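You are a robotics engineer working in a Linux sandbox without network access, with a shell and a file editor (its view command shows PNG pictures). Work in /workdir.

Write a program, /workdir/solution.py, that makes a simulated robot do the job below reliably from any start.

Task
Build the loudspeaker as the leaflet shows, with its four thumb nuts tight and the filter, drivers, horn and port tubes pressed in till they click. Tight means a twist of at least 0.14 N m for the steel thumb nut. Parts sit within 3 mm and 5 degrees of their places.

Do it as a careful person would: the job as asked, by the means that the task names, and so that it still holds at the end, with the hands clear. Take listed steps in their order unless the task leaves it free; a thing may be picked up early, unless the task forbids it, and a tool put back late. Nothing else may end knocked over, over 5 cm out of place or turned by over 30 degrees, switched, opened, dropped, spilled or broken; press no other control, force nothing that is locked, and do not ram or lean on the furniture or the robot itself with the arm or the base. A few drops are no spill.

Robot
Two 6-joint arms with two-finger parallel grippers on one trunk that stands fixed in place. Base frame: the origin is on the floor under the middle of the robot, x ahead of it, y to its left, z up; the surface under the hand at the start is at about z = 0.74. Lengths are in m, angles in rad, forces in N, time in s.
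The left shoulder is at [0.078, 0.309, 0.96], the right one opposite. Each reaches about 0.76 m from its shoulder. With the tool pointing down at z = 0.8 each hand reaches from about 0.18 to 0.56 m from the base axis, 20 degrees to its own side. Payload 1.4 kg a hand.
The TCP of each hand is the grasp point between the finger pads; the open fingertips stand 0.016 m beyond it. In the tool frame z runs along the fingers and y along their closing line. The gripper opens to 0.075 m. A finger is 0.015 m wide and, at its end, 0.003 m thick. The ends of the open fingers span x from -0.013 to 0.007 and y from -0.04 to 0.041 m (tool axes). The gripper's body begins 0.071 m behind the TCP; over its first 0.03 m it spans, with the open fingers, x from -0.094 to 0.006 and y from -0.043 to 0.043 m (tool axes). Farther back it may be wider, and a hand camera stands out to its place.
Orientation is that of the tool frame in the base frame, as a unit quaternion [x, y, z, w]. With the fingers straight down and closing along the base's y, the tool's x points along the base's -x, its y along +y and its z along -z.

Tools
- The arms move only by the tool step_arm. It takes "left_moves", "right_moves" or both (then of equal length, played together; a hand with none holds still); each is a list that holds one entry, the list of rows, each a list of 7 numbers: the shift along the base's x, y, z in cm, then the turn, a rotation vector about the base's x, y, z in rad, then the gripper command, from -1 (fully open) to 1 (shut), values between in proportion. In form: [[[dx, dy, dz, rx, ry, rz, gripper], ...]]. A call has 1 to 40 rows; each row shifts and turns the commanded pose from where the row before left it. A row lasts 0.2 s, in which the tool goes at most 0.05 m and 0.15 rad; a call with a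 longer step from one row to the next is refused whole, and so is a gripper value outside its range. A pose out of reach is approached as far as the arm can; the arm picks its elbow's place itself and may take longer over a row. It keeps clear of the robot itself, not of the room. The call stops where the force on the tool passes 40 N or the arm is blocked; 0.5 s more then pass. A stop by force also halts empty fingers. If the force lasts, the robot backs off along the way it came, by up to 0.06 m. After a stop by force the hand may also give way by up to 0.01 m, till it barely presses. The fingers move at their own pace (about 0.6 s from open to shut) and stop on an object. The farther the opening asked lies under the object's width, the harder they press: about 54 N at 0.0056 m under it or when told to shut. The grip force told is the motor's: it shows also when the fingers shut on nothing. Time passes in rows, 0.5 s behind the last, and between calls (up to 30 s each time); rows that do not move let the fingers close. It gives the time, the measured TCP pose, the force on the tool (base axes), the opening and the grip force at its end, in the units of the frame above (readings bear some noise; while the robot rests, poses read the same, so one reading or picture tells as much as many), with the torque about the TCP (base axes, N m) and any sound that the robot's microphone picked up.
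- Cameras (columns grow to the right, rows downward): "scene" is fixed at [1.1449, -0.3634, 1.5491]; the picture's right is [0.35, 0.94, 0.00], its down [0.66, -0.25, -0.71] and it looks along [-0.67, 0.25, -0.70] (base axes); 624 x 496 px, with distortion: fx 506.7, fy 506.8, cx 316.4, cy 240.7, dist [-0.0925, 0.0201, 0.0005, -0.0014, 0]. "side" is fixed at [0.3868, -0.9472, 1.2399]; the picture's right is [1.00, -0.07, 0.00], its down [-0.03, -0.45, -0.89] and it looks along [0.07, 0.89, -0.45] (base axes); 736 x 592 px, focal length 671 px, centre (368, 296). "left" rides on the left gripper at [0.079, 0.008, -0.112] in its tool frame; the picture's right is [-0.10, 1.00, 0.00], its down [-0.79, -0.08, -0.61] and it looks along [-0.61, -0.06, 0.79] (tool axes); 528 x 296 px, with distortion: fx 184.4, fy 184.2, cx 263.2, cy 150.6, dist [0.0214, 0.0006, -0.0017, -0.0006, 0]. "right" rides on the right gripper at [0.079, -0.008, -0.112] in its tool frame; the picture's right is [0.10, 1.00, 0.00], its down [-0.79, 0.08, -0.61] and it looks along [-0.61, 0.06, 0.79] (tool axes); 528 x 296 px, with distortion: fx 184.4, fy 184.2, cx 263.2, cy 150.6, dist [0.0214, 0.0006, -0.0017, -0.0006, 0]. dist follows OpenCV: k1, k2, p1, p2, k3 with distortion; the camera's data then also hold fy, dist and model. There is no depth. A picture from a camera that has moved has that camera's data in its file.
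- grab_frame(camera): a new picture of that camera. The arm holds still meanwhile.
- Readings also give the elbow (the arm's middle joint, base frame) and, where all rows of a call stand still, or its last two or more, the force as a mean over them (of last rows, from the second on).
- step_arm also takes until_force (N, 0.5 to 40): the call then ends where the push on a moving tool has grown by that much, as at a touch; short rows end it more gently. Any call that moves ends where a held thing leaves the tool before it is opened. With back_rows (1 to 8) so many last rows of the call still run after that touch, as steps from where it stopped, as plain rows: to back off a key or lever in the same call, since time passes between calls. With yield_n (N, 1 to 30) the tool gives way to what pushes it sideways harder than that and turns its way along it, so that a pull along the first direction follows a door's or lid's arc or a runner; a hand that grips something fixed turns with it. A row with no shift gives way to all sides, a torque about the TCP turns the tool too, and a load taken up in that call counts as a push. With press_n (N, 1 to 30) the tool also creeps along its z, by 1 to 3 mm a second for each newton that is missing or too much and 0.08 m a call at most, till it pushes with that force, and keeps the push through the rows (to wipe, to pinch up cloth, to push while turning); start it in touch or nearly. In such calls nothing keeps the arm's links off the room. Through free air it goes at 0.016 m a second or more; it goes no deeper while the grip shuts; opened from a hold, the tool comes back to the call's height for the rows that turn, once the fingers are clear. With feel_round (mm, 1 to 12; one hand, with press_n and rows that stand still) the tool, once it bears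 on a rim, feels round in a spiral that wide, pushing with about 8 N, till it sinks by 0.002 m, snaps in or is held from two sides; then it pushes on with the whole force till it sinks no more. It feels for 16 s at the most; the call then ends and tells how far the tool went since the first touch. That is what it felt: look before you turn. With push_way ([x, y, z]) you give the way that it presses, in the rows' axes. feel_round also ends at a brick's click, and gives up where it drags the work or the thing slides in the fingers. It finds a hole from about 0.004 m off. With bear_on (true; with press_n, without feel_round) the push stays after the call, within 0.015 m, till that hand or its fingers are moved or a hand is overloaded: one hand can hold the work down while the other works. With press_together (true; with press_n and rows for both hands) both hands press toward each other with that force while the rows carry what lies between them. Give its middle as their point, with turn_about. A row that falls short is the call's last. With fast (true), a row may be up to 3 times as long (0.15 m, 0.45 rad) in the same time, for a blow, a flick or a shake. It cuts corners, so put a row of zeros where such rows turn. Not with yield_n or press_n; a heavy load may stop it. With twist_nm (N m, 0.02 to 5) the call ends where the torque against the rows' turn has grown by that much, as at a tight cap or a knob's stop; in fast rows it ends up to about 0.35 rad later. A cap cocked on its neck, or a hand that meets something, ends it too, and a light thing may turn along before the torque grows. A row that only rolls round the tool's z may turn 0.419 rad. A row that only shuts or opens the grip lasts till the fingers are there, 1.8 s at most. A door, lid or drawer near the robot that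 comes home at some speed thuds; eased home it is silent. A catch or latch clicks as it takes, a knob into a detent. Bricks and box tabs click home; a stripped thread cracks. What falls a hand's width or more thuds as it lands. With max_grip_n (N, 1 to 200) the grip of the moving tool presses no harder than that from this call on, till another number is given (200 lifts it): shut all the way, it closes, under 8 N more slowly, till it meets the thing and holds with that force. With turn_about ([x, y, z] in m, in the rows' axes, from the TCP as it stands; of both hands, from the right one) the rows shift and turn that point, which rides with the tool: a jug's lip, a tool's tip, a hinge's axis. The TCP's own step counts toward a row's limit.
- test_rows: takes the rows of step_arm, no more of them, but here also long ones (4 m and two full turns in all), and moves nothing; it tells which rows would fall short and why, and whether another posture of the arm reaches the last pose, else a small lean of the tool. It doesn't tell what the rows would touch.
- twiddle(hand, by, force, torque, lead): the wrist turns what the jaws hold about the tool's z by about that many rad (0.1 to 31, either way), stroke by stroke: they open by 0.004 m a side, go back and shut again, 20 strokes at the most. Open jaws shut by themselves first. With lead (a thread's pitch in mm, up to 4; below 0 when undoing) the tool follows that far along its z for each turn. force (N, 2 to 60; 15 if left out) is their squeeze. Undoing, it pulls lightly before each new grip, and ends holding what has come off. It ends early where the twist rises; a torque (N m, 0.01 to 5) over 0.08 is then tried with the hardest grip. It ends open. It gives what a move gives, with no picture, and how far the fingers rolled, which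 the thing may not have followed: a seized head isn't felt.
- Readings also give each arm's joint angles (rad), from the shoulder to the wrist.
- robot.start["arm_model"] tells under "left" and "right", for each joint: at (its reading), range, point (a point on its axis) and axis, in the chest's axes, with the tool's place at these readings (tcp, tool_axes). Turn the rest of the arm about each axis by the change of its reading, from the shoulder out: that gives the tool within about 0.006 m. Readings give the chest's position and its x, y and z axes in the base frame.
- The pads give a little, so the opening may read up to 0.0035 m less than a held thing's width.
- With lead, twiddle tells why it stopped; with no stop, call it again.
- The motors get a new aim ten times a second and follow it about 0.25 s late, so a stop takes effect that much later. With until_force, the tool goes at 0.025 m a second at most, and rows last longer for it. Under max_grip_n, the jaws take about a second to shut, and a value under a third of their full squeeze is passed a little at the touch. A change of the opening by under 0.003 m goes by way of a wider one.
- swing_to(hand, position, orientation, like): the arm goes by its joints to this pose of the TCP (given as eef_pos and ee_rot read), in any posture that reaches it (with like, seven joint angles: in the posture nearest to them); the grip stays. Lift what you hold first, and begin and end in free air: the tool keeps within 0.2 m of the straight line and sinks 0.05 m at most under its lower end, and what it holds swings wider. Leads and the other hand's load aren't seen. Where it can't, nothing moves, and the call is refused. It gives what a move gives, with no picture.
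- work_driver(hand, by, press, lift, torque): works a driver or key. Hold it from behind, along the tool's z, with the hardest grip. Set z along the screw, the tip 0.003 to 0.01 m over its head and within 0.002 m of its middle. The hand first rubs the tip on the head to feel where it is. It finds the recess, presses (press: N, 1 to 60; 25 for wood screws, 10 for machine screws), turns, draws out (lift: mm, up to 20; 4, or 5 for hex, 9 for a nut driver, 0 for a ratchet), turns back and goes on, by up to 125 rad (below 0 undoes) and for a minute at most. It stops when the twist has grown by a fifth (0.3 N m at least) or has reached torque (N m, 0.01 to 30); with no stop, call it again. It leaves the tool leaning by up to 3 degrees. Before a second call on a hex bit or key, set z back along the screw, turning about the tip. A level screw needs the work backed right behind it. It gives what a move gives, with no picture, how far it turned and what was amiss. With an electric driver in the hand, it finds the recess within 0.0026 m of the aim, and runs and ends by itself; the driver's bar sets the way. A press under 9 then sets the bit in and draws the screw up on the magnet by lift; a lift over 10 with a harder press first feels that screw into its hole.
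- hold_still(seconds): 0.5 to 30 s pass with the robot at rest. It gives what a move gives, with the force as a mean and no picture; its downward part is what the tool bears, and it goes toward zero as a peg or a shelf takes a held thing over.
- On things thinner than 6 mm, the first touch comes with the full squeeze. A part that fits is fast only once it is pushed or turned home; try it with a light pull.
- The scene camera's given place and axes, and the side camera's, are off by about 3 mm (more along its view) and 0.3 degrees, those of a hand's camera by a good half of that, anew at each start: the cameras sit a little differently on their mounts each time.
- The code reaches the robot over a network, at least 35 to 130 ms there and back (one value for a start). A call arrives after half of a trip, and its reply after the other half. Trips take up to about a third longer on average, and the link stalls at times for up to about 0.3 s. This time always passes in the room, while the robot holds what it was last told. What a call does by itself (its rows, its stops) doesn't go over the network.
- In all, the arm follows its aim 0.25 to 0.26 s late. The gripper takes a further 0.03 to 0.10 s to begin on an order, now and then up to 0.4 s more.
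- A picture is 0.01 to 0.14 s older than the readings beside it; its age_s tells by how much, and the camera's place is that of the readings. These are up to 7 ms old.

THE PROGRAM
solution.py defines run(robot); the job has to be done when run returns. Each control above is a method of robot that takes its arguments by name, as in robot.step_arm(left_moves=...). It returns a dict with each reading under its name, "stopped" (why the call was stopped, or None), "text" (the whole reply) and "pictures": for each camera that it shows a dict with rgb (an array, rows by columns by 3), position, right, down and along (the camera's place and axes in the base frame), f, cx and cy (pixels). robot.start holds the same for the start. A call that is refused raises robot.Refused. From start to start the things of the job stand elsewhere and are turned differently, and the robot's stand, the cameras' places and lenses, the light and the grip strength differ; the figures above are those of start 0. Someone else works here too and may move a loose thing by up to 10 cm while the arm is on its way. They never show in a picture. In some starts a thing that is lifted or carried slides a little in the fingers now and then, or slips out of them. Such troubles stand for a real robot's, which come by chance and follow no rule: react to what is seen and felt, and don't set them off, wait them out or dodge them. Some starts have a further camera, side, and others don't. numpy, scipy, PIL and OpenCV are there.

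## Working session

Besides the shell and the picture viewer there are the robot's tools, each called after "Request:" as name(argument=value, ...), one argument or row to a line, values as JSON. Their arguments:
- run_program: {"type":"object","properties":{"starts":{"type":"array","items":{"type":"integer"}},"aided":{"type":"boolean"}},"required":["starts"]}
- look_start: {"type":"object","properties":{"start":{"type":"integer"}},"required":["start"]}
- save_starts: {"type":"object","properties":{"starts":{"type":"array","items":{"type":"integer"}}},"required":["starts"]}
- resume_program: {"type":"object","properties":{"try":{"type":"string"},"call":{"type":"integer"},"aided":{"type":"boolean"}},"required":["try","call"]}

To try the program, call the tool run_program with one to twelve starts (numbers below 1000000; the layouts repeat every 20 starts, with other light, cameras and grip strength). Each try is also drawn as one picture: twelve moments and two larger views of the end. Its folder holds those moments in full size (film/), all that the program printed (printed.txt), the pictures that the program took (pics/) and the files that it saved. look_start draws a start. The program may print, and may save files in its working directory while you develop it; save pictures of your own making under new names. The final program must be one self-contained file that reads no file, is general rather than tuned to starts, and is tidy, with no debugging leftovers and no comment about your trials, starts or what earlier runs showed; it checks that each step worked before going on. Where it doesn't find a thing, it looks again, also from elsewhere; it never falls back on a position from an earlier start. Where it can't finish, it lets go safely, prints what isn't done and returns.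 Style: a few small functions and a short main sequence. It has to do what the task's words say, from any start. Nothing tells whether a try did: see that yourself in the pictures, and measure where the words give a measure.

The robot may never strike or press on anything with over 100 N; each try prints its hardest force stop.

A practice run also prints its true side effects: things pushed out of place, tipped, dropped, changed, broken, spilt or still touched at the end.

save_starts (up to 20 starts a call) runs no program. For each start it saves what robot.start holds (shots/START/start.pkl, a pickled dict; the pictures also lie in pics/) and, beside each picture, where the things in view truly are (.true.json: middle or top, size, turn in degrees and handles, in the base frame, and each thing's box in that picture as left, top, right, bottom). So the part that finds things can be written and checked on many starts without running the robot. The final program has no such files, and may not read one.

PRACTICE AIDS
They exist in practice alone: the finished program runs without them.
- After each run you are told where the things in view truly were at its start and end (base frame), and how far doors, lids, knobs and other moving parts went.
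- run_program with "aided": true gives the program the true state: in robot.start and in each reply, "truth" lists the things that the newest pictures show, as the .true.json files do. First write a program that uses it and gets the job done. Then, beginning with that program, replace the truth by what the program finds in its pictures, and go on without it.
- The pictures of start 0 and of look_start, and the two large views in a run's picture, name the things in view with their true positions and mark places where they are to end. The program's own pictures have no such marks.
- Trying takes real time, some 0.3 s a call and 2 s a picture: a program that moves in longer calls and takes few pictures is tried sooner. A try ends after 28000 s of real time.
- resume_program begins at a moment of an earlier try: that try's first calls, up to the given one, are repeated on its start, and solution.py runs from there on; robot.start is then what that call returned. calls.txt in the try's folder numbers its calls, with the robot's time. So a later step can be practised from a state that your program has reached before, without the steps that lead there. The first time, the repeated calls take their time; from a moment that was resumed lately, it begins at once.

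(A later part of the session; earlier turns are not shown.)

```bash
cd /workdir; awk '/#309/,/#345/' runs/020_start105/log.txt | grep -v "look " | cut -c1-130 | head -24; awk '/#542 t=1071/,/#575/' runs/020_start105/log.txt | grep -v "look " | cut -c1-130; awk '/#219 rub/,/#227/' runs/020_start105/log.txt | cut -c1-130;  awk '/#228 rub/,/#245/' runs/020_start109/log.txt | cut -c1-130
```

```text
  #309 lined [0.6 -0.8 12.9] cab [0.9 -0.5 12.9] T[1.6 -1.2 13.0 5.0 2.0]
FAULT nut aimed 2.5 mm off
    #311 r0.5 f0.5 [3.6 -1.4 8.6] T[4.6 -1.0 8.0 5.0 1.0] w20.4 F[6.0 -2.6 2.0] Mz-0.03
    #312 rub [6.0 -0.4 7.5] T[6.6 -1.9 7.0 -3.0 1.0] w20.4 F[5.5 -4.2 -0.1] Mz-0.01
    #313 rub [0.8 0.0 7.6] T[2.5 -0.2 8.0 5.0 1.0] w20.4 F[-5.0 2.8 0.8] Mz-0.03
    #314 rub [5.4 -4.4 6.5] T[5.9 -6.0 7.0 -3.0 2.0] w20.4 F[-9.7 3.7 -0.1] Mz0.06
    #315 rub [7.1 -2.1 5.7] T[7.8 -3.8 5.0 5.0 1.0] w20.4 F[-1.3 1.9 -1.2] Mz-0.10
    #316 stroke 0.0 [-3.0 -6.2 -0.9 -0.9 0.7 -0.4] w20.4 F[-2.7 -2.0 0.8] Mz0.06 true z 832 yaw 41
    #320 stroke 0.2 [-8.6 0.9 1.9 0.0 2.2 0.5] w20.3 F[-7.0 0.4 0.9] Mz0.06 true z 823 yaw -22
    #324 stroke 0.4 [-4.7 -2.1 1.3 -0.1 1.2 0.2] w20.8 F[6.3 -1.8 2.4] Mz0.08 true z 827 yaw -95
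    #328 stroke 0.7 [-2.8 0.2 -0.8 -0.1 0.9 0.2] w20.6 F[-8.1 2.2 0.0] Mz0.03 true z 827 yaw -175
    #332 stroke 0.9 [0.3 -1.6 0.1 -0.4 0.2 0.2] w20.1 F[-6.8 1.1 -0.5] Mz0.04 true z 827 yaw 106
    #336 stroke 1.1 [0.2 -1.2 -0.5 -0.2 0.2 0.2] w20.7 F[-9.7 1.1 -0.8] Mz0.05 true z 827 yaw 24
    #340 stroke 1.3 [-1.5 1.6 -0.0 0.3 0.4 0.5] w20.7 F[-5.2 0.4 0.1] Mz0.00 true z 827 yaw -56
    #344 stroke 1.6 [0.0 -0.4 -0.2 -0.1 0.2 0.3] w19.8 F[-4.6 0.7 -0.3] Mz0.00 true z 827 yaw -134
    #348 stroke 1.8 [-0.7 0.0 -0.6 0.2 0.1 0.2] w20.7 F[1.0 0.0 0.0] Mz-0.01 true z 827 yaw 145
    #352 stroke 2.0 [-0.2 1.4 -0.3 0.0 0.6 0.4] w20.7 F[-4.0 1.4 0.0] Mz0.07 true z 827 yaw 65
    #356 stroke 2.2 [0.3 0.4 -0.0 0.4 0.4 0.3] w20.3 F[-4.6 0.8 -0.7] Mz0.06 true z 827 yaw -15
    #360 stroke 2.4 [0.9 -0.5 0.2 -0.3 0.0 0.5] w20.4 F[-5.0 1.4 0.4] Mz0.03 true z 827 yaw -94
    #364 stroke 2.7 [-0.8 1.3 0.5 0.1 0.3 0.2] w20.5 F[-4.1 1.2 -0.5] Mz0.04 true z 827 yaw -174
    #368 stroke 2.9 [-0.9 1.4 -0.4 0.3 0.5 0.5] w20.3 F[-4.5 0.9 -0.2] Mz0.04 true z 827 yaw 106
    #372 stroke 3.1 [1.3 0.3 1.0 0.2 0.3 0.2] w20.7 F[8.4 -2.6 2.4] Mz0.07 true z 827 yaw 26
    #376 stroke 3.3 [1.4 -0.6 0.4 0.0 -0.1 0.0] w20.5 F[6.3 -1.9 0.1] Mz0.09 true z 827 yaw -54
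    #380 stroke 3.6 [-0.0 0.0 -0.2 0.1 0.0 -0.2] w20.2 F[-5.4 0.8 0.0] Mz0.00 true z 827 yaw -135
#542 t=1071 TROUBLE dev.Trouble: the nut does not get tight < screw_down < set_in < move_part < fit_part
  #545 lined [-0.2 0.8 24.5] cab [-211.9 -133.0 -54.8] T[-213.7 -133.6 -55.0 4.0 0.0]
  #546 let go at [-212.3 -133.6 -79.4] T[-213.7 -133.6 -79.0 4.0 1.0] w20.2 F[-0.3 0.3 2.5] Mz-0.01
  guess 0.74 [373.6 -9.3 748.0]
#555 t=1096 FOUND nut [373.6 -9.3 748.0] was [373.6 -10.2 748.0] true [378.0 -11.0 748.0 0.0]
#555 t=1096 TAKE nut left worth 0.88 lean 34 drop 0 [373.6 -9.3 748.0]
  #561 taken [0.2 0.3 -0.3] w20.7 F[0.1 0.6 0.2] Mz-0.02 tilt 0
  #564 held 0.73/24 [-0.6 0.2 -0.6 0.0 -1.4 -0.0] vs grasp [-0.6 -0.6 -1.4]
  #566 held 0.76/24 [0.1 -0.1 0.0 -0.0 0.2 0.0] vs grasp [-0.5 -0.6 -1.2]
  #567 lined [-0.5 -0.1 10.2] cab [-0.4 -0.3 10.2] T[0.5 -0.3 9.0 2.0 2.0]
    #568 r0.5 f0.5 [-1.1 1.1 6.7] T[-1.5 -0.5 6.0 2.0 0.0] w20.6 F[6.2 -3.1 5.0] Mz0.05
    #569 rub [-1.4 1.3 5.6] T[-1.5 -0.5 6.0 -6.0 0.0] w20.6 F[-1.2 -1.7 2.0] Mz0.10
    #570 rub [-1.9 -0.7 5.8] T[-1.5 -0.5 6.0 2.0 0.0] w20.6 F[-12.3 6.3 -0.8] Mz-0.10
    #571 stroke 0.0 [-0.6 1.6 0.7 0.6 0.2 -0.0] w20.6 F[-7.4 1.2 0.6] Mz0.04 true z 833 yaw -22
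    #575 stroke 0.2 [0.2 -0.2 1.2 0.3 -0.2 -0.0] w20.1 F[7.0 -2.5 1.4] Mz0.07 true z 833 yaw -102
    #219 rub [-1.5 4.4 7.8] T[-2.8 3.2 8.0 -4.0 1.0] w20.2 F[-4.0 -1.9 -0.6] Mz0.05
    #220 rub [-3.3 0.0 7.8] T[-4.7 1.1 8.0 4.0 1.0] w20.2 F[-2.4 1.0 0.8] Mz-0.05
    #221 rub [-0.9 1.3 6.4] T[1.6 -0.5 6.0 -3.0 0.0] w20.5 F[2.4 -1.0 2.6] Mz0.09
    #222 stroke 0.0 [-1.2 0.2 -0.3 0.5 0.5 0.3] w20.8 F[-5.3 -0.6 0.8] Mz0.02 true z 832 yaw -74
    #226 stroke 0.5 [-0.2 0.5 -1.2 0.2 0.3 0.3] w20.5 F[-7.9 -1.1 1.2] Mz0.05 true z 832 yaw 106
    #230 stroke 1.0 [-0.2 0.2 -1.1 0.3 0.3 -0.2] w20.5 F[-9.0 -0.7 0.2] Mz0.01 true z 832 yaw -73
    #234 stroke 1.5 [-0.3 0.1 -1.1 0.5 0.3 -0.2] w20.3 F[-2.7 -0.9 -0.5] Mz0.04 true z 831 yaw 107
    #238 stroke 2.0 [-0.4 0.5 -0.7 0.8 0.7 -0.2] w20.3 F[-3.3 -1.3 -1.1] Mz0.06 true z 831 yaw -73
    #242 stroke 2.5 [-0.0 0.2 -0.8 0.5 0.5 -0.1] w20.4 F[-3.8 -0.4 0.3] Mz0.04 true z 830 yaw 108
    #246 stroke 3.0 [-0.5 1.1 -1.1 0.7 0.8 -0.3] w20.6 F[-4.5 -0.3 -0.9] Mz0.01 true z 830 yaw -71
    #250 stroke 3.5 [0.3 0.2 -0.7 0.5 0.3 0.1] w20.3 F[4.2 0.4 0.5] Mz0.10 true z 829 yaw 110
    #254 stroke 4.0 [-0.3 -0.4 -1.0 0.5 0.6 -0.3] w20.2 F[-3.9 -0.8 0.6] Mz0.07 true z 829 yaw -70
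    #258 stroke 4.5 [-0.7 0.5 -1.4 0.5 0.2 0.1] w20.6 F[-7.1 0.5 0.2] Mz0.04 true z 828 yaw 111
    #262 stroke 5.0 [-0.3 0.7 -1.4 0.4 0.5 -0.1] w20.3 F[-10.2 0.3 0.0] Mz-0.04 true z 828 yaw -69
    #266 stroke 5.5 [-0.2 -0.8 -0.5 0.1 0.3 -0.2] w20.5 F[1.6 -0.7 -0.9] Mz0.05 true z 827 yaw -99
    #267 stroke 5.5 [-0.4 -0.3 -0.6 0.0 0.2 -0.1] w20.5 F[2.8 0.9 0.2] Mz0.01 true z 827 yaw -128
    #268 stroke 5.5 [-0.6 -0.2 -0.9 -0.0 0.2 0.1] w20.5 F[-1.7 1.1 -1.8] Mz0.07 true z 827 yaw -157
    #269 stroke 5.5 [-0.2 -0.2 -0.8 0.1 0.4 0.0] w20.5 F[-1.9 0.4 0.1] Mz0.05 true z 827 yaw 175
    #270 stroke 5.5 [-0.3 0.2 -0.5 0.1 0.3 -0.1] w20.5 F[-5.5 -0.6 0.1] Mz0.05 true z 827 yaw 146
    #271 stroke 5.5 [0.3 0.5 -0.1 0.4 0.3 -0.1] w20.5 F[3.7 1.7 0.0] Mz-0.04 true z 827 yaw 117
    #272 stroke 5.5 [0.1 0.4 -0.6 0.3 0.3 0.0] w20.5 F[-2.8 -0.2 0.4] Mz0.05 true z 827 yaw 110
    #276 stroke 6.0 [-0.4 -0.2 -0.4 -0.0 0.1 0.6] w20.0 F[4.8 0.2 -0.7] Mz0.08 true z 827 yaw 82
    #277 stroke 6.0 [-0.7 -0.4 -1.1 -0.3 0.1 2.4] w20.0 F[0.2 0.7 -1.2] Mz0.38 true z 827 yaw 58
    #281 stroke 6.2 [-0.1 -0.1 -0.9 -0.1 0.2 3.4] w20.6 F[-1.4 -1.5 -0.9] Mz0.53 true z 827 yaw 47
  #281 let go at [-2.0 -0.8 -0.4] T[1.6 -0.5 0.0 6.0 0.0] w20.6 F[-1.4 -1.5 -0.9] Mz0.53
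  #284 look r 0.86/282  [0.1 0.2 1.2 -0.1 -0.1 0.1] 
#284 t=572 SET nut seen [-0.0 -0.6 1.5 0.1] T[1.6 -0.5 0.0 6.0 0.0] fast
== checkpoint 7 at call 284 t=572.6
#284 t=572 TAKE nut right worth 0.99 lean 12 drop 0 [412.2 -380.5 748.1]
  #286 look r 0.81/421  [0.2 0.2 -0.2 0.1 -0.1 0.0] nut 0.82/41
  #288 look r 0.80/360  [-0.1 -0.1 -0.2 0.1 0.0 -0.1] nut 0.78/43
  #289 taken [0.8 0.3 -0.1] w20.7 F[1.8 -0.1 2.0] Mz0.00 tilt 0
  #292 look r 0.81/203  [0.1 0.3 -0.0 0.0 -0.1 0.1] 
  #292 lined [-0.4 0.1 25.9] cab [-213.7 -134.5 -53.4] T[-212.6 -135.5 -53.0 -2.0 0.0]
  #293 let go at [-213.7 -133.7 -79.9] T[-212.6 -135.5 -79.0 -3.0 0.0] w20.7 F[-3.3 -3.8 1.7] Mz-0.01
  #296 look r 0.82/438  [0.0 0.2 0.0 -0.0 -0.2 0.1] nut 0.83/37
#296 t=595 TAKE nut left worth 0.88 lean 34 drop 0 [375.3 -11.0 748.0]
  #299 look l 0.68/439  [0.0 1.0 -1.0 0.1 -0.3 -0.0] nut 0.79/39
  STRAY right tray [-13.9 -6.1 5.7]
  #301 look l 0.77/170  [0.3 -0.2 -0.2 -0.1 0.0 -0.1] nut 0.81/37
  #303 taken [-0.6 -0.7 -0.1] w20.4 F[0.5 -0.6 0.5] Mz0.04 tilt 1
  #306 look l 0.79/490  [0.4 -0.2 0.3 -0.2 -0.1 -0.1] cab 0.84/131
  #306 held 0.78/23 [0.1 0.2 0.1 0.0 -1.3 -0.0] vs grasp [0.1 0.1 -1.3]
  #308 look l 0.77/521  [-0.2 -0.1 -0.2 -0.1 0.0 -0.0] cab 0.82/131
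  #308 held 0.77/23 [0.1 -0.0 0.1 -0.0 0.2 0.0] vs grasp [0.2 0.2 -1.1]
  #309 lined [0.6 -0.8 12.9] cab [0.9 -0.5 12.9] T[1.6 -1.2 13.0 5.0 2.0]
FAULT nut aimed 2.5 mm off
    #311 r0.5 f0.5 [3.6 -1.4 8.6] T[4.6 -1.0 8.0 5.0 1.0] w20.4 F[6.0 -2.6 2.0] Mz-0.03
    #312 rub [6.0 -0.4 7.5] T[6.6 -1.9 7.0 -3.0 1.0] w20.4 F[5.5 -4.2 -0.1] Mz-0.01
    #313 rub [0.8 0.0 7.6] T[2.5 -0.2 8.0 5.0 1.0] w20.4 F[-5.0 2.8 0.8] Mz-0.03
    #314 rub [5.4 -4.4 6.5] T[5.9 -6.0 7.0 -3.0 2.0] w20.4 F[-9.7 3.7 -0.1] Mz0.06
    #315 rub [7.1 -2.1 5.7] T[7.8 -3.8 5.0 5.0 1.0] w20.4 F[-1.3 1.9 -1.2] Mz-0.10
    #316 stroke 0.0 [-3.0 -6.2 -0.9 -0.9 0.7 -0.4] w20.4 F[-2.7 -2.0 0.8] Mz0.06 true z 832 yaw 41
    #320 stroke 0.2 [-8.6 0.9 1.9 0.0 2.2 0.5] w20.3 F[-7.0 0.4 0.9] Mz0.06 true z 823 yaw -22
    #324 stroke 0.4 [-4.7 -2.1 1.3 -0.1 1.2 0.2] w20.8 F[6.3 -1.8 2.4] Mz0.08 true z 827 yaw -95
    #328 stroke 0.7 [-2.8 0.2 -0.8 -0.1 0.9 0.2] w20.6 F[-8.1 2.2 0.0] Mz0.03 true z 827 yaw -175
    #332 stroke 0.9 [0.3 -1.6 0.1 -0.4 0.2 0.2] w20.1 F[-6.8 1.1 -0.5] Mz0.04 true z 827 yaw 106
    #336 stroke 1.1 [0.2 -1.2 -0.5 -0.2 0.2 0.2] w20.7 F[-9.7 1.1 -0.8] Mz0.05 true z 827 yaw 24
    #340 stroke 1.3 [-1.5 1.6 -0.0 0.3 0.4 0.5] w20.7 F[-5.2 0.4 0.1] Mz0.00 true z 827 yaw -56
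    #344 stroke 1.6 [0.0 -0.4 -0.2 -0.1 0.2 0.3] w19.8 F[-4.6 0.7 -0.3] Mz0.00 true z 827 yaw -134
    #348 stroke 1.8 [-0.7 0.0 -0.6 0.2 0.1 0.2] w20.7 F[1.0 0.0 0.0] Mz-0.01 true z 827 yaw 145
    #352 stroke 2.0 [-0.2 1.4 -0.3 0.0 0.6 0.4] w20.7 F[-4.0 1.4 0.0] Mz0.07 true z 827 yaw 65
    #356 stroke 2.2 [0.3 0.4 -0.0 0.4 0.4 0.3] w20.3 F[-4.6 0.8 -0.7] Mz0.06 true z 827 yaw -15
    #360 stroke 2.4 [0.9 -0.5 0.2 -0.3 0.0 0.5] w20.4 F[-5.0 1.4 0.4] Mz0.03 true z 827 yaw -94
    #364 stroke 2.7 [-0.8 1.3 0.5 0.1 0.3 0.2] w20.5 F[-4.1 1.2 -0.5] Mz0.04 true z 827 yaw -174
    #368 stroke 2.9 [-0.9 1.4 -0.4 0.3 0.5 0.5] w20.3 F[-4.5 0.9 -0.2] Mz0.04 true z 827 yaw 106
    #372 stroke 3.1 [1.3 0.3 1.0 0.2 0.3 0.2] w20.7 F[8.4 -2.6 2.4] Mz0.07 true z 827 yaw 26
    #376 stroke 3.3 [1.4 -0.6 0.4 0.0 -0.1 0.0] w20.5 F[6.3 -1.9 0.1] Mz0.09 true z 827 yaw -54
    #380 stroke 3.6 [-0.0 0.0 -0.2 0.1 0.0 -0.2] w20.2 F[-5.4 0.8 0.0] Mz0.00 true z 827 yaw -135
    #384 stroke 3.8 [0.1 0.2 -0.6 -0.1 0.6 0.1] w21.0 F[-5.3 1.3 0.4] Mz-0.01 true z 827 yaw 145
    #388 stroke 4.0 [0.5 0.3 0.1 -0.1 0.2 0.3] w20.5 F[-8.2 1.7 -1.3] Mz0.01 true z 827 yaw 64
    #392 stroke 4.2 [1.4 -0.7 1.0 -0.0 -0.2 -0.1] w20.1 F[3.0 -1.2 -0.3] Mz0.00 true z 827 yaw -15
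    #396 stroke 4.4 [1.3 0.3 0.1 -0.1 0.3 0.1] w20.5 F[-11.0 2.0 -0.9] Mz0.05 true z 827 yaw -95
    #400 stroke 4.7 [1.1 0.4 0.5 -0.2 0.0 0.2] w20.6 F[-12.1 2.8 -0.2] Mz0.04 true z 827 yaw -175
    #404 stroke 4.9 [-4.7 0.8 -1.2 0.2 1.3 0.4] w20.4 F[-7.3 1.1 -1.4] Mz0.05 true z 827 yaw 106
    #408 stroke 5.1 [0.4 0.9 -0.1 -0.3 -0.2 0.2] w20.7 F[-8.6 1.7 -0.2] Mz0.01 true z 827 yaw 28
    #412 stroke 5.3 [-2.1 1.5 0.3 0.0 0.8 0.3] w20.3 F[-7.7 1.6 -0.3] Mz0.04 true z 827 yaw -51
    #417 stroke 5.6 [0.7 -0.4 -0.7 0.0 0.5 0.2] w20.5 F[-3.8 2.1 0.5] Mz-0.02 true z 827 yaw -79
    #418 stroke 5.6 [0.4 0.0 -0.5 -0.1 0.4 -0.0] w20.5 F[-9.2 2.1 0.5] Mz0.08 true z 827 yaw -108
    #419 stroke 5.6 [-0.1 -0.2 0.2 -0.0 0.4 0.4] w20.5 F[1.1 -0.3 -0.4] Mz0.03 true z 827 yaw -129
    #423 stroke 5.8 [2.1 0.0 0.4 -0.5 -0.2 0.3] w20.5 F[2.5 -2.1 0.8] Mz0.02 true z 827 yaw -161
    #424 stroke 5.8 [1.0 1.3 0.9 -0.2 0.1 0.3] w20.5 F[-2.4 0.7 0.1] Mz0.03 true z 827 yaw 170
    #425 stroke 5.8 [0.1 0.9 0.7 -0.2 0.3 0.4] w20.5 F[-5.6 0.6 1.0] Mz0.01 true z 827 yaw 148
    #429 stroke 6.0 [1.8 0.6 -0.4 -0.2 -0.0 0.5] w20.7 F[3.3 -2.4 -1.3] Mz0.05 true z 827 yaw 120
    #430 stroke 6.0 [1.1 0.6 0.0 0.2 0.1 0.6] w20.7 F[-4.0 0.3 0.4] Mz0.07 true z 827 yaw 91
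    #431 stroke 6.0 [-0.7 0.8 0.2 0.1 0.5 0.2] w20.7 F[-7.4 1.9 0.0] Mz0.04 true z 827 yaw 69
    #435 stroke 6.2 [0.8 0.3 -1.1 -0.1 0.3 -0.1] w20.2 F[-0.7 -0.4 -0.1] Mz0.03 true z 827 yaw 38
    #436 stroke 6.2 [0.8 0.7 -0.5 -0.1 0.6 0.1] w20.2 F[-3.5 0.7 0.0] Mz0.00 true z 827 yaw 9
    #437 stroke 6.2 [-0.3 1.2 -0.4 -0.0 0.7 0.5] w20.2 F[-5.4 1.4 -1.5] Mz0.05 true z 827 yaw -12
    #441 stroke 6.4 [0.9 -0.8 -0.4 0.2 -0.0 0.2] w20.9 F[-4.9 0.9 0.1] Mz0.04 true z 827 yaw -43
    #442 stroke 6.4 [0.8 -0.4 0.6 -0.1 0.2 0.3] w20.9 F[-3.2 0.9 0.4] Mz0.03 true z 827 yaw -72
    #443 stroke 6.4 [0.3 0.8 0.9 0.3 0.1 0.4] w20.9 F[-5.3 0.8 -0.8] Mz0.04 true z 827 yaw -93
    #447 stroke 6.7 [1.2 -0.6 -1.1 -0.1 -0.0 0.1] w20.3 F[-1.1 0.9 -0.9] Mz0.06 true z 827 yaw -122
    #448 stroke 6.7 [0.5 0.4 -0.3 -0.0 0.2 0.2] w20.3 F[-11.8 3.7 -0.2] Mz0.07 true z 827 yaw -151
    #449 stroke 6.7 [-0.1 -0.7 -0.5 -0.2 0.4 0.3] w20.3 F[-13.3 2.5 -0.3] Mz-0.01 true z 827 yaw -173
    #453 stroke 6.9 [0.7 -1.0 -0.4 0.1 -0.1 0.2] w19.8 F[-2.8 1.0 -0.7] Mz0.03 true z 827 yaw 158
    #454 stroke 6.9 [0.8 0.6 0.3 0.1 -0.0 0.1] w19.8 F[-5.0 1.0 -0.7] Mz0.05 true z 827 yaw 129
    #455 stroke 6.9 [1.1 0.2 0.8 0.1 0.1 -0.1] w19.8 F[-0.7 -0.1 0.2] Mz0.05 true z 827 yaw 107
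    #459 stroke 7.1 [-0.5 -0.9 -0.3 0.1 0.1 -0.0] w20.6 F[10.8 -4.5 -0.3] Mz-0.02 true z 827 yaw 77
    #460 stroke 7.1 [-0.8 0.5 -0.2 0.1 0.2 -0.0] w20.6 F[-3.3 1.2 0.9] Mz0.01 true z 827 yaw 48
    #461 stroke 7.1 [-1.2 1.0 0.0 -0.1 0.3 0.1] w20.6 F[-5.4 0.4 0.2] Mz0.02 true z 827 yaw 26
    #465 stroke 7.3 [0.4 0.0 -0.7 0.1 0.2 -0.1] w20.8 F[-0.2 -0.3 -0.7] Mz-0.05 true z 827 yaw -3
    #466 stroke 7.3 [-1.1 -0.5 0.1 -0.0 0.4 -0.3] w20.8 F[4.5 -0.2 0.1] Mz-0.06 true z 827 yaw -32
    #467 stroke 7.3 [-0.1 0.8 -0.1 0.1 0.4 0.1] w20.8 F[-5.3 0.4 0.3] Mz0.05 true z 827 yaw -53
    #471 stroke 7.6 [1.2 -0.3 -0.3 -0.2 -0.2 0.4] w20.2 F[3.6 -2.0 -0.2] Mz0.01 true z 827 yaw -84
    #472 stroke 7.6 [1.4 0.5 0.5 -0.3 0.0 0.1] w20.2 F[-2.4 0.8 1.2] Mz0.06 true z 827 yaw -113
    #473 stroke 7.6 [0.9 0.6 0.1 -0.2 0.3 0.3] w20.2 F[-3.2 1.6 -0.4] Mz0.02 true z 827 yaw -135
    #477 stroke 7.8 [1.4 -0.7 -0.3 0.2 0.1 0.2] w20.6 F[4.8 -2.3 0.1] Mz0.03 true z 827 yaw -165
    #478 stroke 7.8 [0.5 0.2 -0.2 0.1 0.4 0.1] w20.6 F[-1.8 -0.6 2.0] Mz0.08 true z 827 yaw 166
    #479 stroke 7.8 [0.4 0.2 -0.0 -0.0 0.3 0.4] w20.6 F[-5.6 1.6 -0.2] Mz0.05 true z 827 yaw 144
    #483 stroke 8.0 [2.2 0.7 0.2 0.2 -0.1 0.2] w20.5 F[4.5 -2.5 0.0] Mz0.00 true z 827 yaw 116
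    #484 stroke 8.0 [1.0 0.4 0.5 -0.1 -0.1 0.1] w20.5 F[-4.3 1.4 -0.5] Mz0.03 true z 827 yaw 87
    #485 stroke 8.0 [0.9 -0.0 0.5 -0.3 -0.0 0.0] w20.5 F[-2.6 -0.4 -0.3] Mz0.03 true z 827 yaw 65
    #489 stroke 8.2 [1.3 0.6 -0.2 0.1 -0.1 0.1] w20.0 F[3.0 -2.2 0.0] Mz0.06 true z 827 yaw 36
    #490 stroke 8.2 [0.2 0.3 0.3 0.0 -0.0 -0.1] w20.0 F[-3.3 0.4 1.0] Mz0.04 true z 827 yaw 7
    #491 stroke 8.2 [0.4 1.3 0.6 -0.2 0.0 0.2] w20.0 F[6.2 -2.1 0.0] Mz0.04 true z 827 yaw -15
    #495 stroke 8.4 [1.5 0.2 -1.4 -0.1 0.3 0.1] w20.5 F[3.9 -1.7 0.1] Mz0.04 true z 827 yaw -45
    #496 stroke 8.4 [-0.5 0.5 -0.6 0.2 0.3 0.1] w20.5 F[-3.8 1.6 -0.5] Mz0.05 true z 827 yaw -74
    #497 stroke 8.4 [-2.4 0.0 -0.4 -0.2 0.9 0.3] w20.5 F[-4.7 0.5 0.1] Mz0.06 true z 827 yaw -96
    #501 stroke 8.7 [0.9 0.6 -0.8 -0.2 0.1 0.3] w20.9 F[3.4 -1.4 -0.7] Mz0.03 true z 827 yaw -125
    #502 stroke 8.7 [0.6 0.6 -0.0 -0.1 0.3 0.1] w20.9 F[5.0 -2.0 -0.3] Mz-0.01 true z 827 yaw -154
    #503 stroke 8.7 [0.1 0.0 -0.3 -0.1 0.3 0.2] w20.9 F[-5.9 1.5 -0.8] Mz0.07 true z 827 yaw -176
    #507 stroke 8.9 [2.1 -0.3 -0.5 0.0 0.4 0.2] w20.2 F[4.4 -2.7 0.3] Mz0.01 true z 827 yaw 156
    #508 stroke 8.9 [0.8 0.0 -0.4 -0.1 0.3 0.2] w20.2 F[-11.6 3.0 -0.8] Mz0.06 true z 827 yaw 127
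    #509 stroke 8.9 [0.4 -0.5 -0.5 0.1 0.2 -0.0] w20.2 F[-13.5 2.8 0.0] Mz0.02 true z 827 yaw 105
    #513 stroke 9.1 [0.4 1.0 -1.0 0.4 0.3 0.2] w20.6 F[-2.8 1.9 -1.6] Mz0.07 true z 827 yaw 76
    #514 stroke 9.1 [1.6 0.4 -0.1 0.2 0.1 0.3] w20.6 F[-3.8 1.0 -0.5] Mz0.05 true z 827 yaw 47
    #515 stroke 9.1 [1.0 0.4 -0.4 -0.1 0.1 0.0] w20.6 F[-5.8 0.9 -1.1] Mz0.02 true z 827 yaw 24
    #519 stroke 9.3 [0.9 -1.1 -1.1 -0.1 0.2 -0.2] w20.8 F[-8.1 3.4 -1.0] Mz0.02 true z 827 yaw -5
< truncated lines 169-320 >
... 0.9 0.0 -0.1 -0.6 3.1] w20.3 F[2.3 -2.1 -0.9] Mz0.63 true z 827 yaw 22
  #871 let go at [0.1 2.4 0.0] T[0.8 -0.2 0.0 -4.0 0.0] w20.3 F[2.3 -2.1 -0.9] Mz0.63
  #874 look r 0.81/499  [-0.2 -0.9 0.6 -0.1 -0.0 -0.1] 
#874 t=1841 SET nut seen [0.5 1.0 0.2 -21.9] T[0.8 -0.2 0.0 -4.0 0.0] fast
== checkpoint 10 at call 874 t=1841.0
FAULT grip 3.5 mm too low
#874 t=1841 TAKE driver right worth 0.85 lean 40 drop 0 [436.4 200.8 748.0]
  #876 look r 0.79/679  [-0.2 0.8 -0.1 0.0 -0.1 0.2] dri 0.82/123
  #878 look r 0.78/516  [0.8 -0.2 -0.0 -0.1 -0.0 -0.1] dri 0.81/113
  #880 taken [-0.8 -0.3 -0.2] w52.8 F[-0.1 -0.1 -0.2] Mz0.01 tilt 1
  #883 look r 0.80/568  [-0.8 0.2 0.1 0.1 0.2 -0.2] cab 0.80/462
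  #883 held 0.70/100 [-1.8 0.2 -2.4 -0.2 1.1 0.1] vs grasp [-1.8 -2.4 1.1]
  #885 look r 0.80/601  [-0.3 -0.7 0.2 -0.0 0.1 -0.2] cab 0.79/503
  #885 held 0.70/99 [0.1 -0.2 -0.1 0.2 0.2 -0.1] vs grasp [-1.7 -2.5 1.3]
  #886 lined [-0.6 0.2 39.0] cab [-0.7 0.1 39.0] T[-1.3 0.7 38.0 -1.0 2.0]
    #887 r0.5 f0.5 [-2.0 0.5 30.4] T[-2.3 0.7 31.0 -1.0 1.0] w52.8 F[-0.1 0.0 0.6] Mz-0.02
    #888 r0.5 f0.5 [-2.4 0.1 22.4] T[-2.3 0.7 22.0 -1.0 1.0] w52.8 F[-1.9 -0.3 -0.6] Mz0.02
    #889 r0.5 f0.5 [-1.4 0.5 14.9] T[-1.2 -0.3 15.0 -1.0 1.0] w52.8 F[-0.2 -0.4 0.1] Mz0.01
    #890 r0.5 f0.5 [-0.1 -0.0 8.8] T[-0.2 -0.2 8.0 -1.0 2.0] w52.8 F[-2.8 -1.7 0.4] Mz-0.02
    #891 r0.5 f0.5 [0.5 0.1 4.4] T[-0.2 -0.2 4.0 -1.0 2.0] w52.8 F[-1.5 -0.8 -0.6] Mz0.00
    #892 r0.7 f4.0 [-0.2 0.5 0.2] T[-0.2 -0.2 1.0 -1.0 2.0] w52.8 F[-3.8 -0.5 1.3] Mz-0.06
    #893 r0.7 f8.0 [-0.8 0.1 -1.2] T[-0.2 -0.2 0.0 -1.0 2.0] w52.8 F[1.5 1.2 6.6] Mz-0.01
    #894 r0.7 f12.0 [-3.1 0.3 -3.1] T[-0.2 -0.2 0.0 -1.0 2.0] w52.8 F[0.9 -0.7 10.0] Mz-0.02
    #895 r0.0 f0.0 [0.9 0.8 1.2] T[0.8 -0.1 1.0 -1.0 2.0] w52.8 F[3.1 0.5 -1.5] Mz0.08
    #900 anew [0.9 0.8 0.0] T[0.8 -1.1 1.0 -1.0 0.0] w52.7 F[0.1 -0.6 0.9] Mz-0.01 tip 40.3
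    #901 r0.0 f-1.0 [0.3 -0.3 6.5] T[-0.2 -1.2 7.0 -1.0 0.0] w52.7 F[0.4 0.8 -2.1] Mz-0.04
  #903 t=1882.2 step_arm {} stopped=None | heard: snap
    #903 r0.7 f4.0 [0.7 -0.8 -2.9] T[-0.2 -1.2 0.0 -1.0 0.0] w52.7 F[1.0 0.4 7.8] Mz-0.12
    #904 r0.0 f0.0 [0.7 0.6 -1.1] T[-0.2 -1.2 0.0 -1.0 0.0] w52.7 F[-0.3 -0.3 -2.8] Mz-0.02
  #904 let go at [0.7 0.6 -1.1] T[-0.2 -1.2 0.0 -1.0 0.0] w52.7 F[-0.3 -0.3 -2.8] Mz-0.02
  #907 look r 0.81/694  [-0.5 -0.4 0.5 0.1 0.1 -0.3] 
#907 t=1885 SET driver seen [0.7 0.1 0.2 15.2] T[-0.2 -1.2 0.0 -1.0 0.0] fast
== checkpoint 11 at call 907 t=1885.6
#907 t=1885 TAKE driver left worth 0.99 lean 12 drop 0 [531.6 200.9 747.9]
  #910 look l 0.80/930  [-0.1 0.1 0.1 -0.0 0.0 0.0] dri 0.80/121
  #912 look l 0.80/778  [-0.2 -0.6 -0.3 0.1 -0.0 -0.1] dri 0.80/130
  #913 taken [-0.9 -0.5 -0.1] w52.8 F[3.6 0.2 0.1] Mz-0.05 tilt 0
  #916 look l 0.72/282  [-0.1 -0.1 -0.4 0.1 -0.0 -0.0] 
  #916 lined [-0.2 0.5 25.1] cab [-183.6 109.7 -18.3] T[-183.6 109.4 -17.0 5.0 0.0]
  #917 let go at [-183.9 109.5 -43.7] T[-183.6 109.4 -42.0 5.0 0.0] w52.8 F[0.0 0.1 -0.6] Mz-0.01
  #920 look l 0.75/569  [-0.5 -0.4 0.3 0.0 -0.1 -0.1] dri 0.80/118
#920 t=1908 TAKE driver right worth 0.97 lean 18 drop 0 [374.5 -11.1 748.0]
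  #923 look r 0.83/456  [-0.1 -0.2 -0.1 -0.0 0.1 -0.1] dri 0.86/126
  #925 look r 0.82/328  [-0.2 0.2 0.1 0.0 -0.0 -0.0] dri 0.85/128
  #927 taken [-0.5 -1.0 -0.1] w52.4 F[1.6 0.9 1.1] Mz0.04 tilt 0
  #930 look r 0.78/863  [-0.7 0.0 0.1 0.1 0.3 -0.2] cab 0.80/656
  #930 held 0.83/111 [-0.1 0.1 -0.8 0.0 0.1 -0.0] vs grasp [-0.1 -0.8 0.1]
  #932 look r 0.79/857  [0.0 -0.2 -0.1 -0.0 0.0 -0.1] cab 0.81/663
  #932 held 0.82/111 [-0.1 -0.0 -0.0 -0.0 -0.1 0.0] vs grasp [-0.2 -0.8 -0.0]
  #932 lined [-1.3 0.1 37.8] cab [-1.2 -0.6 37.8] T[-0.5 -1.1 37.0 1.0 0.0]
    #933 r0.5 f0.5 [-0.9 0.4 28.1] T[-0.4 -2.1 27.0 1.0 1.0] w52.4 F[9.5 2.9 0.7] Mz0.08
    #934 r0.5 f0.5 [0.1 -0.2 19.3] T[0.5 -1.0 19.0 1.0 1.0] w52.4 F[0.2 0.6 -1.1] Mz-0.02
    #935 r0.5 f0.5 [-0.5 -0.1 8.8] T[-0.5 -1.1 9.0 1.0 0.0] w52.4 F[-5.0 -1.0 -2.0] Mz0.01
    #936 r0.5 f0.5 [0.3 0.2 1.1] T[0.5 -1.0 1.0 1.0 0.0] w52.4 F[-9.1 -3.9 -1.9] Mz0.01
  #937 t=1938.1 step_arm {} stopped=None | heard: snap
    #937 r0.7 f4.0 [0.1 0.6 -0.8] T[0.5 -1.0 0.0 1.0 0.0] w52.4 F[-5.5 -3.0 1.8] Mz0.03
    #938 r0.0 f0.0 [0.5 0.7 0.0] T[0.5 -1.0 0.0 1.0 0.0] w52.4 F[-6.6 -2.7 -2.5] Mz0.04
  #938 let go at [0.5 0.7 0.0] T[0.5 -1.0 0.0 1.0 0.0] w52.4 F[-6.6 -2.7 -2.5] Mz0.04
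  #941 look r 0.81/966  [-0.4 -0.4 0.4 -0.0 0.1 -0.3] 
#941 t=1941 SET driver seen [0.3 0.3 0.6 30.0] T[0.5 -1.0 0.0 1.0 0.0] fast
== checkpoint 12 at call 941 t=1941.6
#941 t=1941 TAKE driver left worth 0.87 lean 37 drop 0 [436.5 290.7 747.9]
  #944 look l 0.66/749  [-0.8 -0.2 -0.4 0.1 -0.0 -0.0] dri 0.23/124
  #946 look l 0.65/756  [-0.2 -0.0 -0.3 0.0 -0.1 0.0] dri 0.21/121
  #948 look l 0.66/750  [-0.2 0.1 -0.3 -0.0 -0.0 0.1] dri 0.21/120
PRINT Trying again: the driver is not where it was.
#949 t=1952 TROUBLE dev.Trouble: the driver is not where it was < sight < grasp < grasp_low < move_part < fit_part
  #952 look l 0.80/533  [-0.3 0.1 -0.1 0.0 0.0 -0.0] 
  #954 look l 0.77/628  [-0.6 0.1 0.2 0.1 0.1 0.2] 
  guess 0.76 [452.9 215.0 747.4]
#954 t=1959 FOUND driver [452.9 215.0 747.4] was [441.5 289.1 748.0] true [455.0 214.0 748.0 0.0]
#954 t=1959 TAKE driver left worth 0.87 lean 37 drop 0 [452.9 215.0 747.4]
  #956 look l 0.74/972  [-0.5 0.4 -0.3 0.1 0.0 0.0] dri 0.80/122
  #958 look l 0.71/873  [-0.0 0.0 -0.5 -0.1 -0.1 -0.1] dri 0.70/116
  #959 taken [0.3 -0.2 0.1] w52.8 F[0.7 -0.9 1.6] Mz-0.01 tilt 0
  #962 look l 0.75/665  [0.1 0.2 -0.2 0.2 0.0 -0.1] cab 0.75/642
  #962 held 0.72/103 [-0.6 0.1 -1.0 0.1 0.5 -0.0] vs grasp [-0.6 -1.0 0.5]
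  #964 look l 0.74/678  [0.4 0.2 0.6 0.0 -0.1 0.0] cab 0.74/657
  #964 held 0.69/96 [0.2 0.0 -0.1 0.0 0.1 -0.0] vs grasp [-0.4 -1.1 0.6]
  #965 lined [-0.4 -0.8 39.2] cab [-0.8 -0.5 39.2] T[-0.3 -0.8 39.0 5.0 0.0]
    #966 r0.5 f0.5 [-1.7 1.2 30.7] T[-1.4 0.2 30.0 5.0 0.0] w52.8 F[0.6 -0.1 -1.3] Mz-0.02
    #967 r0.5 f0.5 [-1.5 1.3 23.3] T[-1.4 0.2 23.0 5.0 0.0] w52.8 F[0.3 0.8 -0.1] Mz0.01
    #968 r0.5 f0.5 [-0.7 1.7 17.0] T[-1.4 0.2 16.0 5.0 0.0] w52.8 F[1.3 -1.6 -0.2] Mz0.03
    #969 r0.5 f0.5 [-0.1 1.9 10.8] T[-1.4 0.2 10.0 5.0 0.0] w52.8 F[-10.2 5.0 -1.3] Mz0.03
    #970 r0.5 f0.5 [-0.1 -0.0 6.4] T[-0.3 -0.8 6.0 5.0 1.0] w52.8 F[-1.9 2.3 -1.1] Mz-0.02
    #971 r0.5 f0.5 [0.5 0.1 3.6] T[-0.3 -0.8 3.0 5.0 1.0] w52.8 F[-2.8 0.8 -1.3] Mz-0.05
  #972 t=1987.8 step_arm {} stopped=None | heard: snap
    #972 r0.7 f4.0 [0.8 0.0 -0.7] T[0.7 -0.7 0.0 5.0 0.0] w52.8 F[-3.7 1.9 2.7] Mz-0.04
    #973 r0.0 f0.0 [1.4 0.2 0.7] T[0.7 -0.7 0.0 5.0 0.0] w52.8 F[0.3 -0.5 -4.5] Mz0.01
  #973 let go at [1.4 0.2 0.7] T[0.7 -0.7 0.0 5.0 0.0] w52.8 F[0.3 -0.5 -4.5] Mz0.01
  #976 look l 0.77/748  [-0.0 -0.2 -0.1 -0.0 0.0 -0.1] 
#976 t=1991 SET driver seen [0.8 -0.2 0.2 -30.0] T[0.7 -0.7 0.0 5.0 0.0] fast
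== checkpoint 13 at call 976 t=1991.3
#976 t=1991 TAKE driver left worth 0.90 lean 31 drop 0 [531.8 290.5 747.9]
  #978 look l 0.79/570  [0.1 -0.2 -0.1 0.0 -0.0 0.1] dri 0.84/126
  #980 look l 0.78/491  [0.1 -0.4 -0.2 -0.1 -0.0 0.0] dri 0.80/122
  #983 taken [0.0 -0.2 0.1] w52.9 F[-0.9 0.1 1.0] Mz0.00 tilt 1
  #986 look l 0.77/883  [0.2 0.6 -0.3 0.1 0.0 0.0] cab 0.77/718
  #986 held 0.76/109 [-0.4 -0.2 -0.0 0.4 -0.5 -0.2] vs grasp [-0.4 -0.0 -0.5]
  #988 look l 0.77/920  [-0.0 0.1 -0.2 0.1 0.0 0.0] cab 0.77/745
  #988 held 0.74/109 [-0.0 0.0 0.0 -0.0 -0.0 0.0] vs grasp [-0.4 0.0 -0.5]
  #990 lined [0.5 -0.6 40.0] cab [0.3 -0.7 40.0] T[-0.5 -2.6 40.0 -1.0 1.0]
    #991 r0.5 f0.5 [-2.4 0.8 32.2] T[-3.6 -1.8 31.0 -2.0 1.0] w52.9 F[2.7 -0.9 0.6] Mz0.03
    #992 r0.5 f0.5 [-1.3 0.8 25.4] T[-2.6 -1.8 24.0 -2.0 1.0] w52.9 F[8.6 -5.6 0.5] Mz-0.02
    #993 r0.5 f0.5 [-1.3 0.2 17.7] T[-1.6 -1.7 17.0 -2.0 1.0] w52.9 F[-4.0 1.3 -1.1] Mz-0.02
    #994 r0.5 f0.5 [-0.2 0.1 12.1] T[-0.6 -1.6 11.0 -2.0 1.0] w52.9 F[0.9 -0.2 0.0] Mz-0.01
    #995 r0.5 f0.5 [0.3 0.3 8.1] T[-0.6 -1.6 8.0 -1.0 1.0] w52.9 F[1.8 -2.0 -0.6] Mz0.03
    #996 r0.5 f0.5 [0.4 0.0 6.0] T[-0.6 -1.6 6.0 -2.0 1.0] w52.9 F[-2.1 0.9 -1.1] Mz0.00
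    #997 r0.5 f0.5 [0.5 -0.1 4.7] T[-0.6 -0.6 4.0 -1.0 1.0] w52.9 F[-2.2 2.2 -1.1] Mz0.02
    #998 r0.7 f4.0 [0.2 1.4 -0.1] T[-0.6 -0.6 0.0 -1.0 1.0] w52.9 F[-6.7 3.0 1.2] Mz0.00
  #999 t=2023.5 step_arm {} stopped=None | heard: snap
    #999 r0.7 f8.0 [0.4 1.4 -1.7] T[0.4 -0.6 0.0 -2.0 0.0] w52.9 F[-1.2 0.6 4.7] Mz0.02
    #1000 r0.0 f0.0 [1.3 0.3 0.3] T[0.4 -0.6 0.0 -2.0 0.0] w52.9 F[3.5 -2.3 -2.0] Mz0.03
  #1000 let go at [1.3 0.3 0.3] T[0.4 -0.6 0.0 -2.0 0.0] w52.9 F[3.5 -2.3 -2.0] Mz0.03
  #1003 look l 0.78/955  [-0.0 -0.2 0.6 -0.0 -0.1 -0.1] 
#1003 t=2027 SET driver seen [0.7 0.2 0.2 -15.2] T[0.4 -0.6 0.0 -2.0 0.0] fast
== checkpoint 14 at call 1003 t=2027.4
#1003 t=2027 TAKE horn left worth 0.88 lean 27 drop 0 [631.4 245.7 748.2]
  #1005 look l 0.79/384  [0.1 -0.1 -0.3 -0.1 -0.0 -0.0] hor 0.83/76
  #1007 look l 0.79/362  [0.1 0.7 -0.1 0.1 -0.1 0.1] hor 0.84/73
  #1010 taken [0.3 1.1 0.1] w48.9 F[3.7 0.3 2.4] Mz0.01 tilt 0
  #1013 look l 0.71/616  [-0.7 0.2 0.3 0.1 0.1 -0.2] 
  #1015 lined [-1.1 1.3 24.5] cab [-185.2 47.3 -19.0] T[-184.6 46.3 -19.0 4.0 0.0]
  #1016 let go at [-184.0 45.5 -42.9] T[-183.6 45.4 -43.0 4.0 1.0] w48.9 F[0.6 -0.6 1.3] Mz-0.01
  #1019 look l 0.74/834  [-0.3 -0.1 0.3 0.0 0.1 -0.1] hor 0.80/77
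#1019 t=2050 TAKE horn right worth 0.88 lean 27 drop 0 [373.9 -12.0 748.0]
  #1022 look r 0.78/779  [-0.0 0.4 -0.5 0.1 0.0 0.0] hor 0.78/77
  #1024 look r 0.79/530  [0.4 -0.2 -0.4 -0.1 0.0 -0.1] hor 0.83/74
  #1026 taken [-1.1 -0.8 -0.0] w49.2 F[1.8 2.3 -0.6] Mz0.01 tilt 0
  #1029 look r 0.83/736  [0.3 0.3 -0.2 0.1 -0.1 0.1] cab 0.84/688
  #1029 held 0.82/58 [-0.2 0.1 0.2 0.1 -0.4 -0.0] vs grasp [-0.2 0.2 -0.4]
  #1031 look r 0.83/726  [-0.0 0.1 -0.3 0.0 0.0 0.0] cab 0.84/684
  #1031 held 0.85/58 [0.0 0.2 -0.0 0.2 0.0 0.1] vs grasp [-0.2 0.2 -0.4]
  #1033 lined [-0.4 -1.0 39.2] cab [-0.4 -1.0 39.2] T[-0.8 -1.9 37.0 0.0 1.0]
    #1034 r0.5 f0.5 [-0.2 0.5 33.0] T[0.2 -1.9 31.0 0.0 1.0] w49.2 F[-10.0 -6.7 -4.2] Mz0.02
    #1035 r0.5 f0.5 [0.5 -0.5 26.4] T[0.1 -0.9 24.0 0.0 1.0] w49.2 F[9.2 4.8 0.8] Mz-0.06
    #1036 r0.5 f0.5 [-1.6 1.6 18.7] T[-1.0 0.0 17.0 0.0 1.0] w49.2 F[-11.9 -5.9 -3.1] Mz0.02
    #1037 r0.5 f0.5 [-0.8 0.9 10.5] T[-0.9 -0.9 9.0 0.0 1.0] w49.2 F[-6.0 -2.1 -1.8] Mz-0.02
    #1038 r0.5 f0.5 [-0.3 0.4 4.3] T[0.0 0.1 2.0 0.0 1.0] w49.2 F[-4.9 -2.1 -1.1] Mz-0.05
  #1039 t=2084.3 step_arm {} stopped=None | heard: snap
    #1039 r0.7 f4.0 [-0.3 -0.1 0.0] T[0.1 -0.9 0.0 0.0 0.0] w49.2 F[-3.9 -0.9 2.1] Mz0.01
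    #1040 r0.0 f0.0 [-0.2 -0.0 0.8] T[0.1 -0.9 0.0 0.0 0.0] w49.2 F[-10.3 -5.9 -5.1] Mz0.03
  #1040 let go at [-0.2 -0.0 0.8] T[0.1 -0.9 0.0 0.0 0.0] w49.2 F[-10.3 -5.9 -5.1] Mz0.03
  #1043 look r 0.83/797  [0.3 0.2 -0.4 0.0 -0.1 0.0] 
#1043 t=2087 SET horn seen [-0.1 -0.0 1.4 -0.1] T[0.1 -0.9 0.0 0.0 0.0] fast
== checkpoint 15 at call 1043 t=2087.9
#1043 t=2087 TAKE port left worth 0.57 lean 43 drop 0 [631.7 175.5 748.1]
  #1046 look l 0.74/418  [0.2 0.5 -0.1 0.1 0.1 0.1] por 0.77/81
  #1048 look l 0.73/375  [0.1 0.1 0.2 -0.0 -0.0 -0.0] por 0.82/76
PRINT Trying again: the port is not in the fingers.
#1049 t=2099 TROUBLE dev.Trouble: the port is not in the fingers < check_grip < grasp < grasp_low < move_part < fit_part
  #1049 let go at [110.9 346.9 -42.3] T? w28.5 F[-2.2 1.1 0.2] Mz-0.05
  #1054 look l 0.83/455  [0.1 -0.7 -0.9 0.0 -0.0 -0.1] 
  #1056 look l 0.75/862  [0.2 -0.4 0.2 0.0 0.0 -0.0] 
  guess 0.72 [633.0 175.0 747.2]
#1056 t=2109 FOUND port [633.0 175.0 747.2] was [632.5 176.0 748.1] true False
#1056 t=2109 TAKE port left worth 0.59 lean 43 drop 0 [633.0 175.0 747.2]
  #1058 look l 0.75/418  [0.1 0.3 0.3 0.0 0.1 0.0] por 0.78/81
  #1060 look l 0.74/361  [0.0 0.3 -0.3 -0.1 0.1 -0.1] por 0.81/76
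  #1062 taken [1.1 -0.1 0.2] w28.6 F[-2.5 0.7 -0.2] Mz0.03 tilt 0
  #1065 look l 0.76/494  [-1.4 -0.5 -0.1 0.3 0.2 -0.0] cab 0.75/415
  #1065 held 0.69/64 [-1.0 0.6 -1.1 -0.3 -0.7 0.2] vs grasp [-1.0 -1.1 -0.7]
  #1067 look l 0.74/503  [0.0 -0.2 0.1 -0.1 0.0 0.0] cab 0.73/435
  #1067 held 0.67/65 [-0.2 0.0 0.4 0.3 -0.1 -0.3] vs grasp [-1.2 -0.7 -0.8]
  #1069 lined [-1.6 -0.1 36.7] cab [-1.2 1.0 36.7] T?
    #1070 r0.5 f0.5 [0.5 -0.1 28.0] T? w28.6 F[0.8 -1.5 1.0] Mz-0.01
    #1071 r0.5 f0.5 [0.5 0.8 17.1] T? w28.6 F[-8.6 7.8 -0.8] Mz0.01
    #1072 r0.5 f0.5 [-0.3 -0.7 7.0] T? w28.6 F[-9.6 8.1 0.2] Mz-0.03
    #1073 r0.5 f0.5 [1.2 0.1 3.2] T? w28.6 F[5.0 -5.9 1.1] Mz0.01
  #1074 t=2137.2 step_arm {} stopped=None | heard: snap
    #1074 r0.7 f4.0 [-0.8 -1.8 -0.6] T? w28.6 F[7.9 -8.3 4.3] Mz-0.06
    #1075 r0.0 f0.0 [2.1 0.1 0.5] T? w28.6 F[9.4 -10.1 -0.2] Mz0.02
  #1075 let go at [2.1 0.1 0.5] T? w28.6 F[9.4 -10.1 -0.2] Mz0.02
  #1078 look l 0.74/601  [-0.4 -0.1 -0.1 0.0 0.1 -0.1] 
#1078 t=2141 SET port seen [0.8 -0.3 0.4 -44.8] T? fast
== checkpoint 16 at call 1078 t=2141.2
#1078 t=2141 TAKE port left worth 0.91 lean 27 drop 0 [631.6 315.6 748.3]
  #1080 look l 0.77/142  [0.2 0.9 0.1 0.1 -0.1 0.1] por 0.72/77
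  #1082 look l 0.78/146  [-0.1 -0.7 -0.1 -0.0 0.0 -0.0] por 0.73/80
  #1085 taken [-2.6 -0.6 -0.4] w30.4 F[0.8 -0.3 1.1] Mz0.01 tilt 0
  #1088 look l 0.76/880  [-0.0 0.1 -0.4 0.1 0.1 0.0] cab 0.75/789
  #1088 held 0.63/65 [1.2 0.3 0.4 -0.1 1.7 0.1] vs grasp [1.2 0.4 1.7]
  #1090 look l 0.75/870  [-0.0 -0.6 0.1 0.0 -0.1 -0.1] cab 0.75/790
  #1090 held 0.75/62 [-1.0 0.2 -1.1 0.1 -2.0 -0.1] vs grasp [0.2 -0.7 -0.3]
  #1091 lined [0.3 0.8 42.5] cab [0.7 0.5 42.5] T?
    #1092 r0.5 f0.5 [0.2 0.8 33.4] T? w30.4 F[-10.1 4.2 -1.3] Mz-0.03
    #1093 r0.5 f0.5 [-0.3 0.3 25.1] T? w30.4 F[-1.0 -0.2 1.2] Mz0.02
    #1094 r0.5 f0.5 [-0.6 0.5 13.9] T? w30.4 F[-8.7 5.7 -1.3] Mz0.00
    #1095 r0.5 f0.5 [-0.5 0.4 4.7] T? w30.4 F[0.1 0.4 1.4] Mz0.01
  #1096 t=2167.6 step_arm {} stopped=None | heard: snap
    #1096 r0.7 f4.0 [-0.6 0.1 0.5] T? w30.5 F[1.2 0.0 4.8] Mz0.01
    #1097 r0.0 f0.0 [-0.6 -0.5 0.5] T? w30.5 F[-6.5 4.3 -1.9] Mz-0.01
  #1097 let go at [-0.6 -0.5 0.5] T? w30.5 F[-6.5 4.3 -1.9] Mz-0.01
  #1100 look l 0.76/961  [-0.3 -0.2 0.2 0.1 0.0 -0.0] 
#1100 t=2171 SET port seen [-0.2 -0.0 1.5 -30.0] T? fast
PRINT The loudspeaker is built.
    #228 rub [2.3 2.4 8.2] T[4.0 1.0 8.0 5.0 0.0] w20.5 F[-6.7 -1.8 -1.0] Mz0.07
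    #229 rub [1.9 -0.8 8.3] T[3.0 0.0 8.0 -2.0 1.0] w20.5 F[2.4 1.8 3.6] Mz-0.04
    #230 rub [5.4 -0.3 8.6] T[7.0 -1.0 8.0 5.0 0.0] w20.5 F[4.3 0.0 2.6] Mz0.02
    #231 rub [-0.0 0.3 8.4] T[2.0 0.0 8.0 -2.0 1.0] w20.5 F[3.7 1.1 0.9] Mz-0.04
    #232 rub [-0.3 -0.3 7.0] T[0.0 0.0 7.0 6.0 1.0] w20.5 F[-7.8 -1.0 0.6] Mz0.09
    #233 stroke 0.0 [-1.5 0.8 -0.3 0.8 0.9 -0.1] w20.5 F[-5.2 -0.2 0.4] Mz0.03 true z 832 yaw -75
    #237 stroke 0.5 [-0.4 0.1 0.7 0.2 0.2 0.2] w20.5 F[-4.5 0.0 0.5] Mz0.06 true z 832 yaw 105
    #241 stroke 1.0 [-0.5 -0.3 -0.2 0.0 -0.1 -0.0] w20.2 F[-2.1 0.9 0.4] Mz0.05 true z 831 yaw -74
    #245 stroke 1.5 [-0.0 -0.7 -0.0 0.3 0.1 -0.3] w20.4 F[-3.0 0.0 0.1] Mz0.03 true z 831 yaw 106
```

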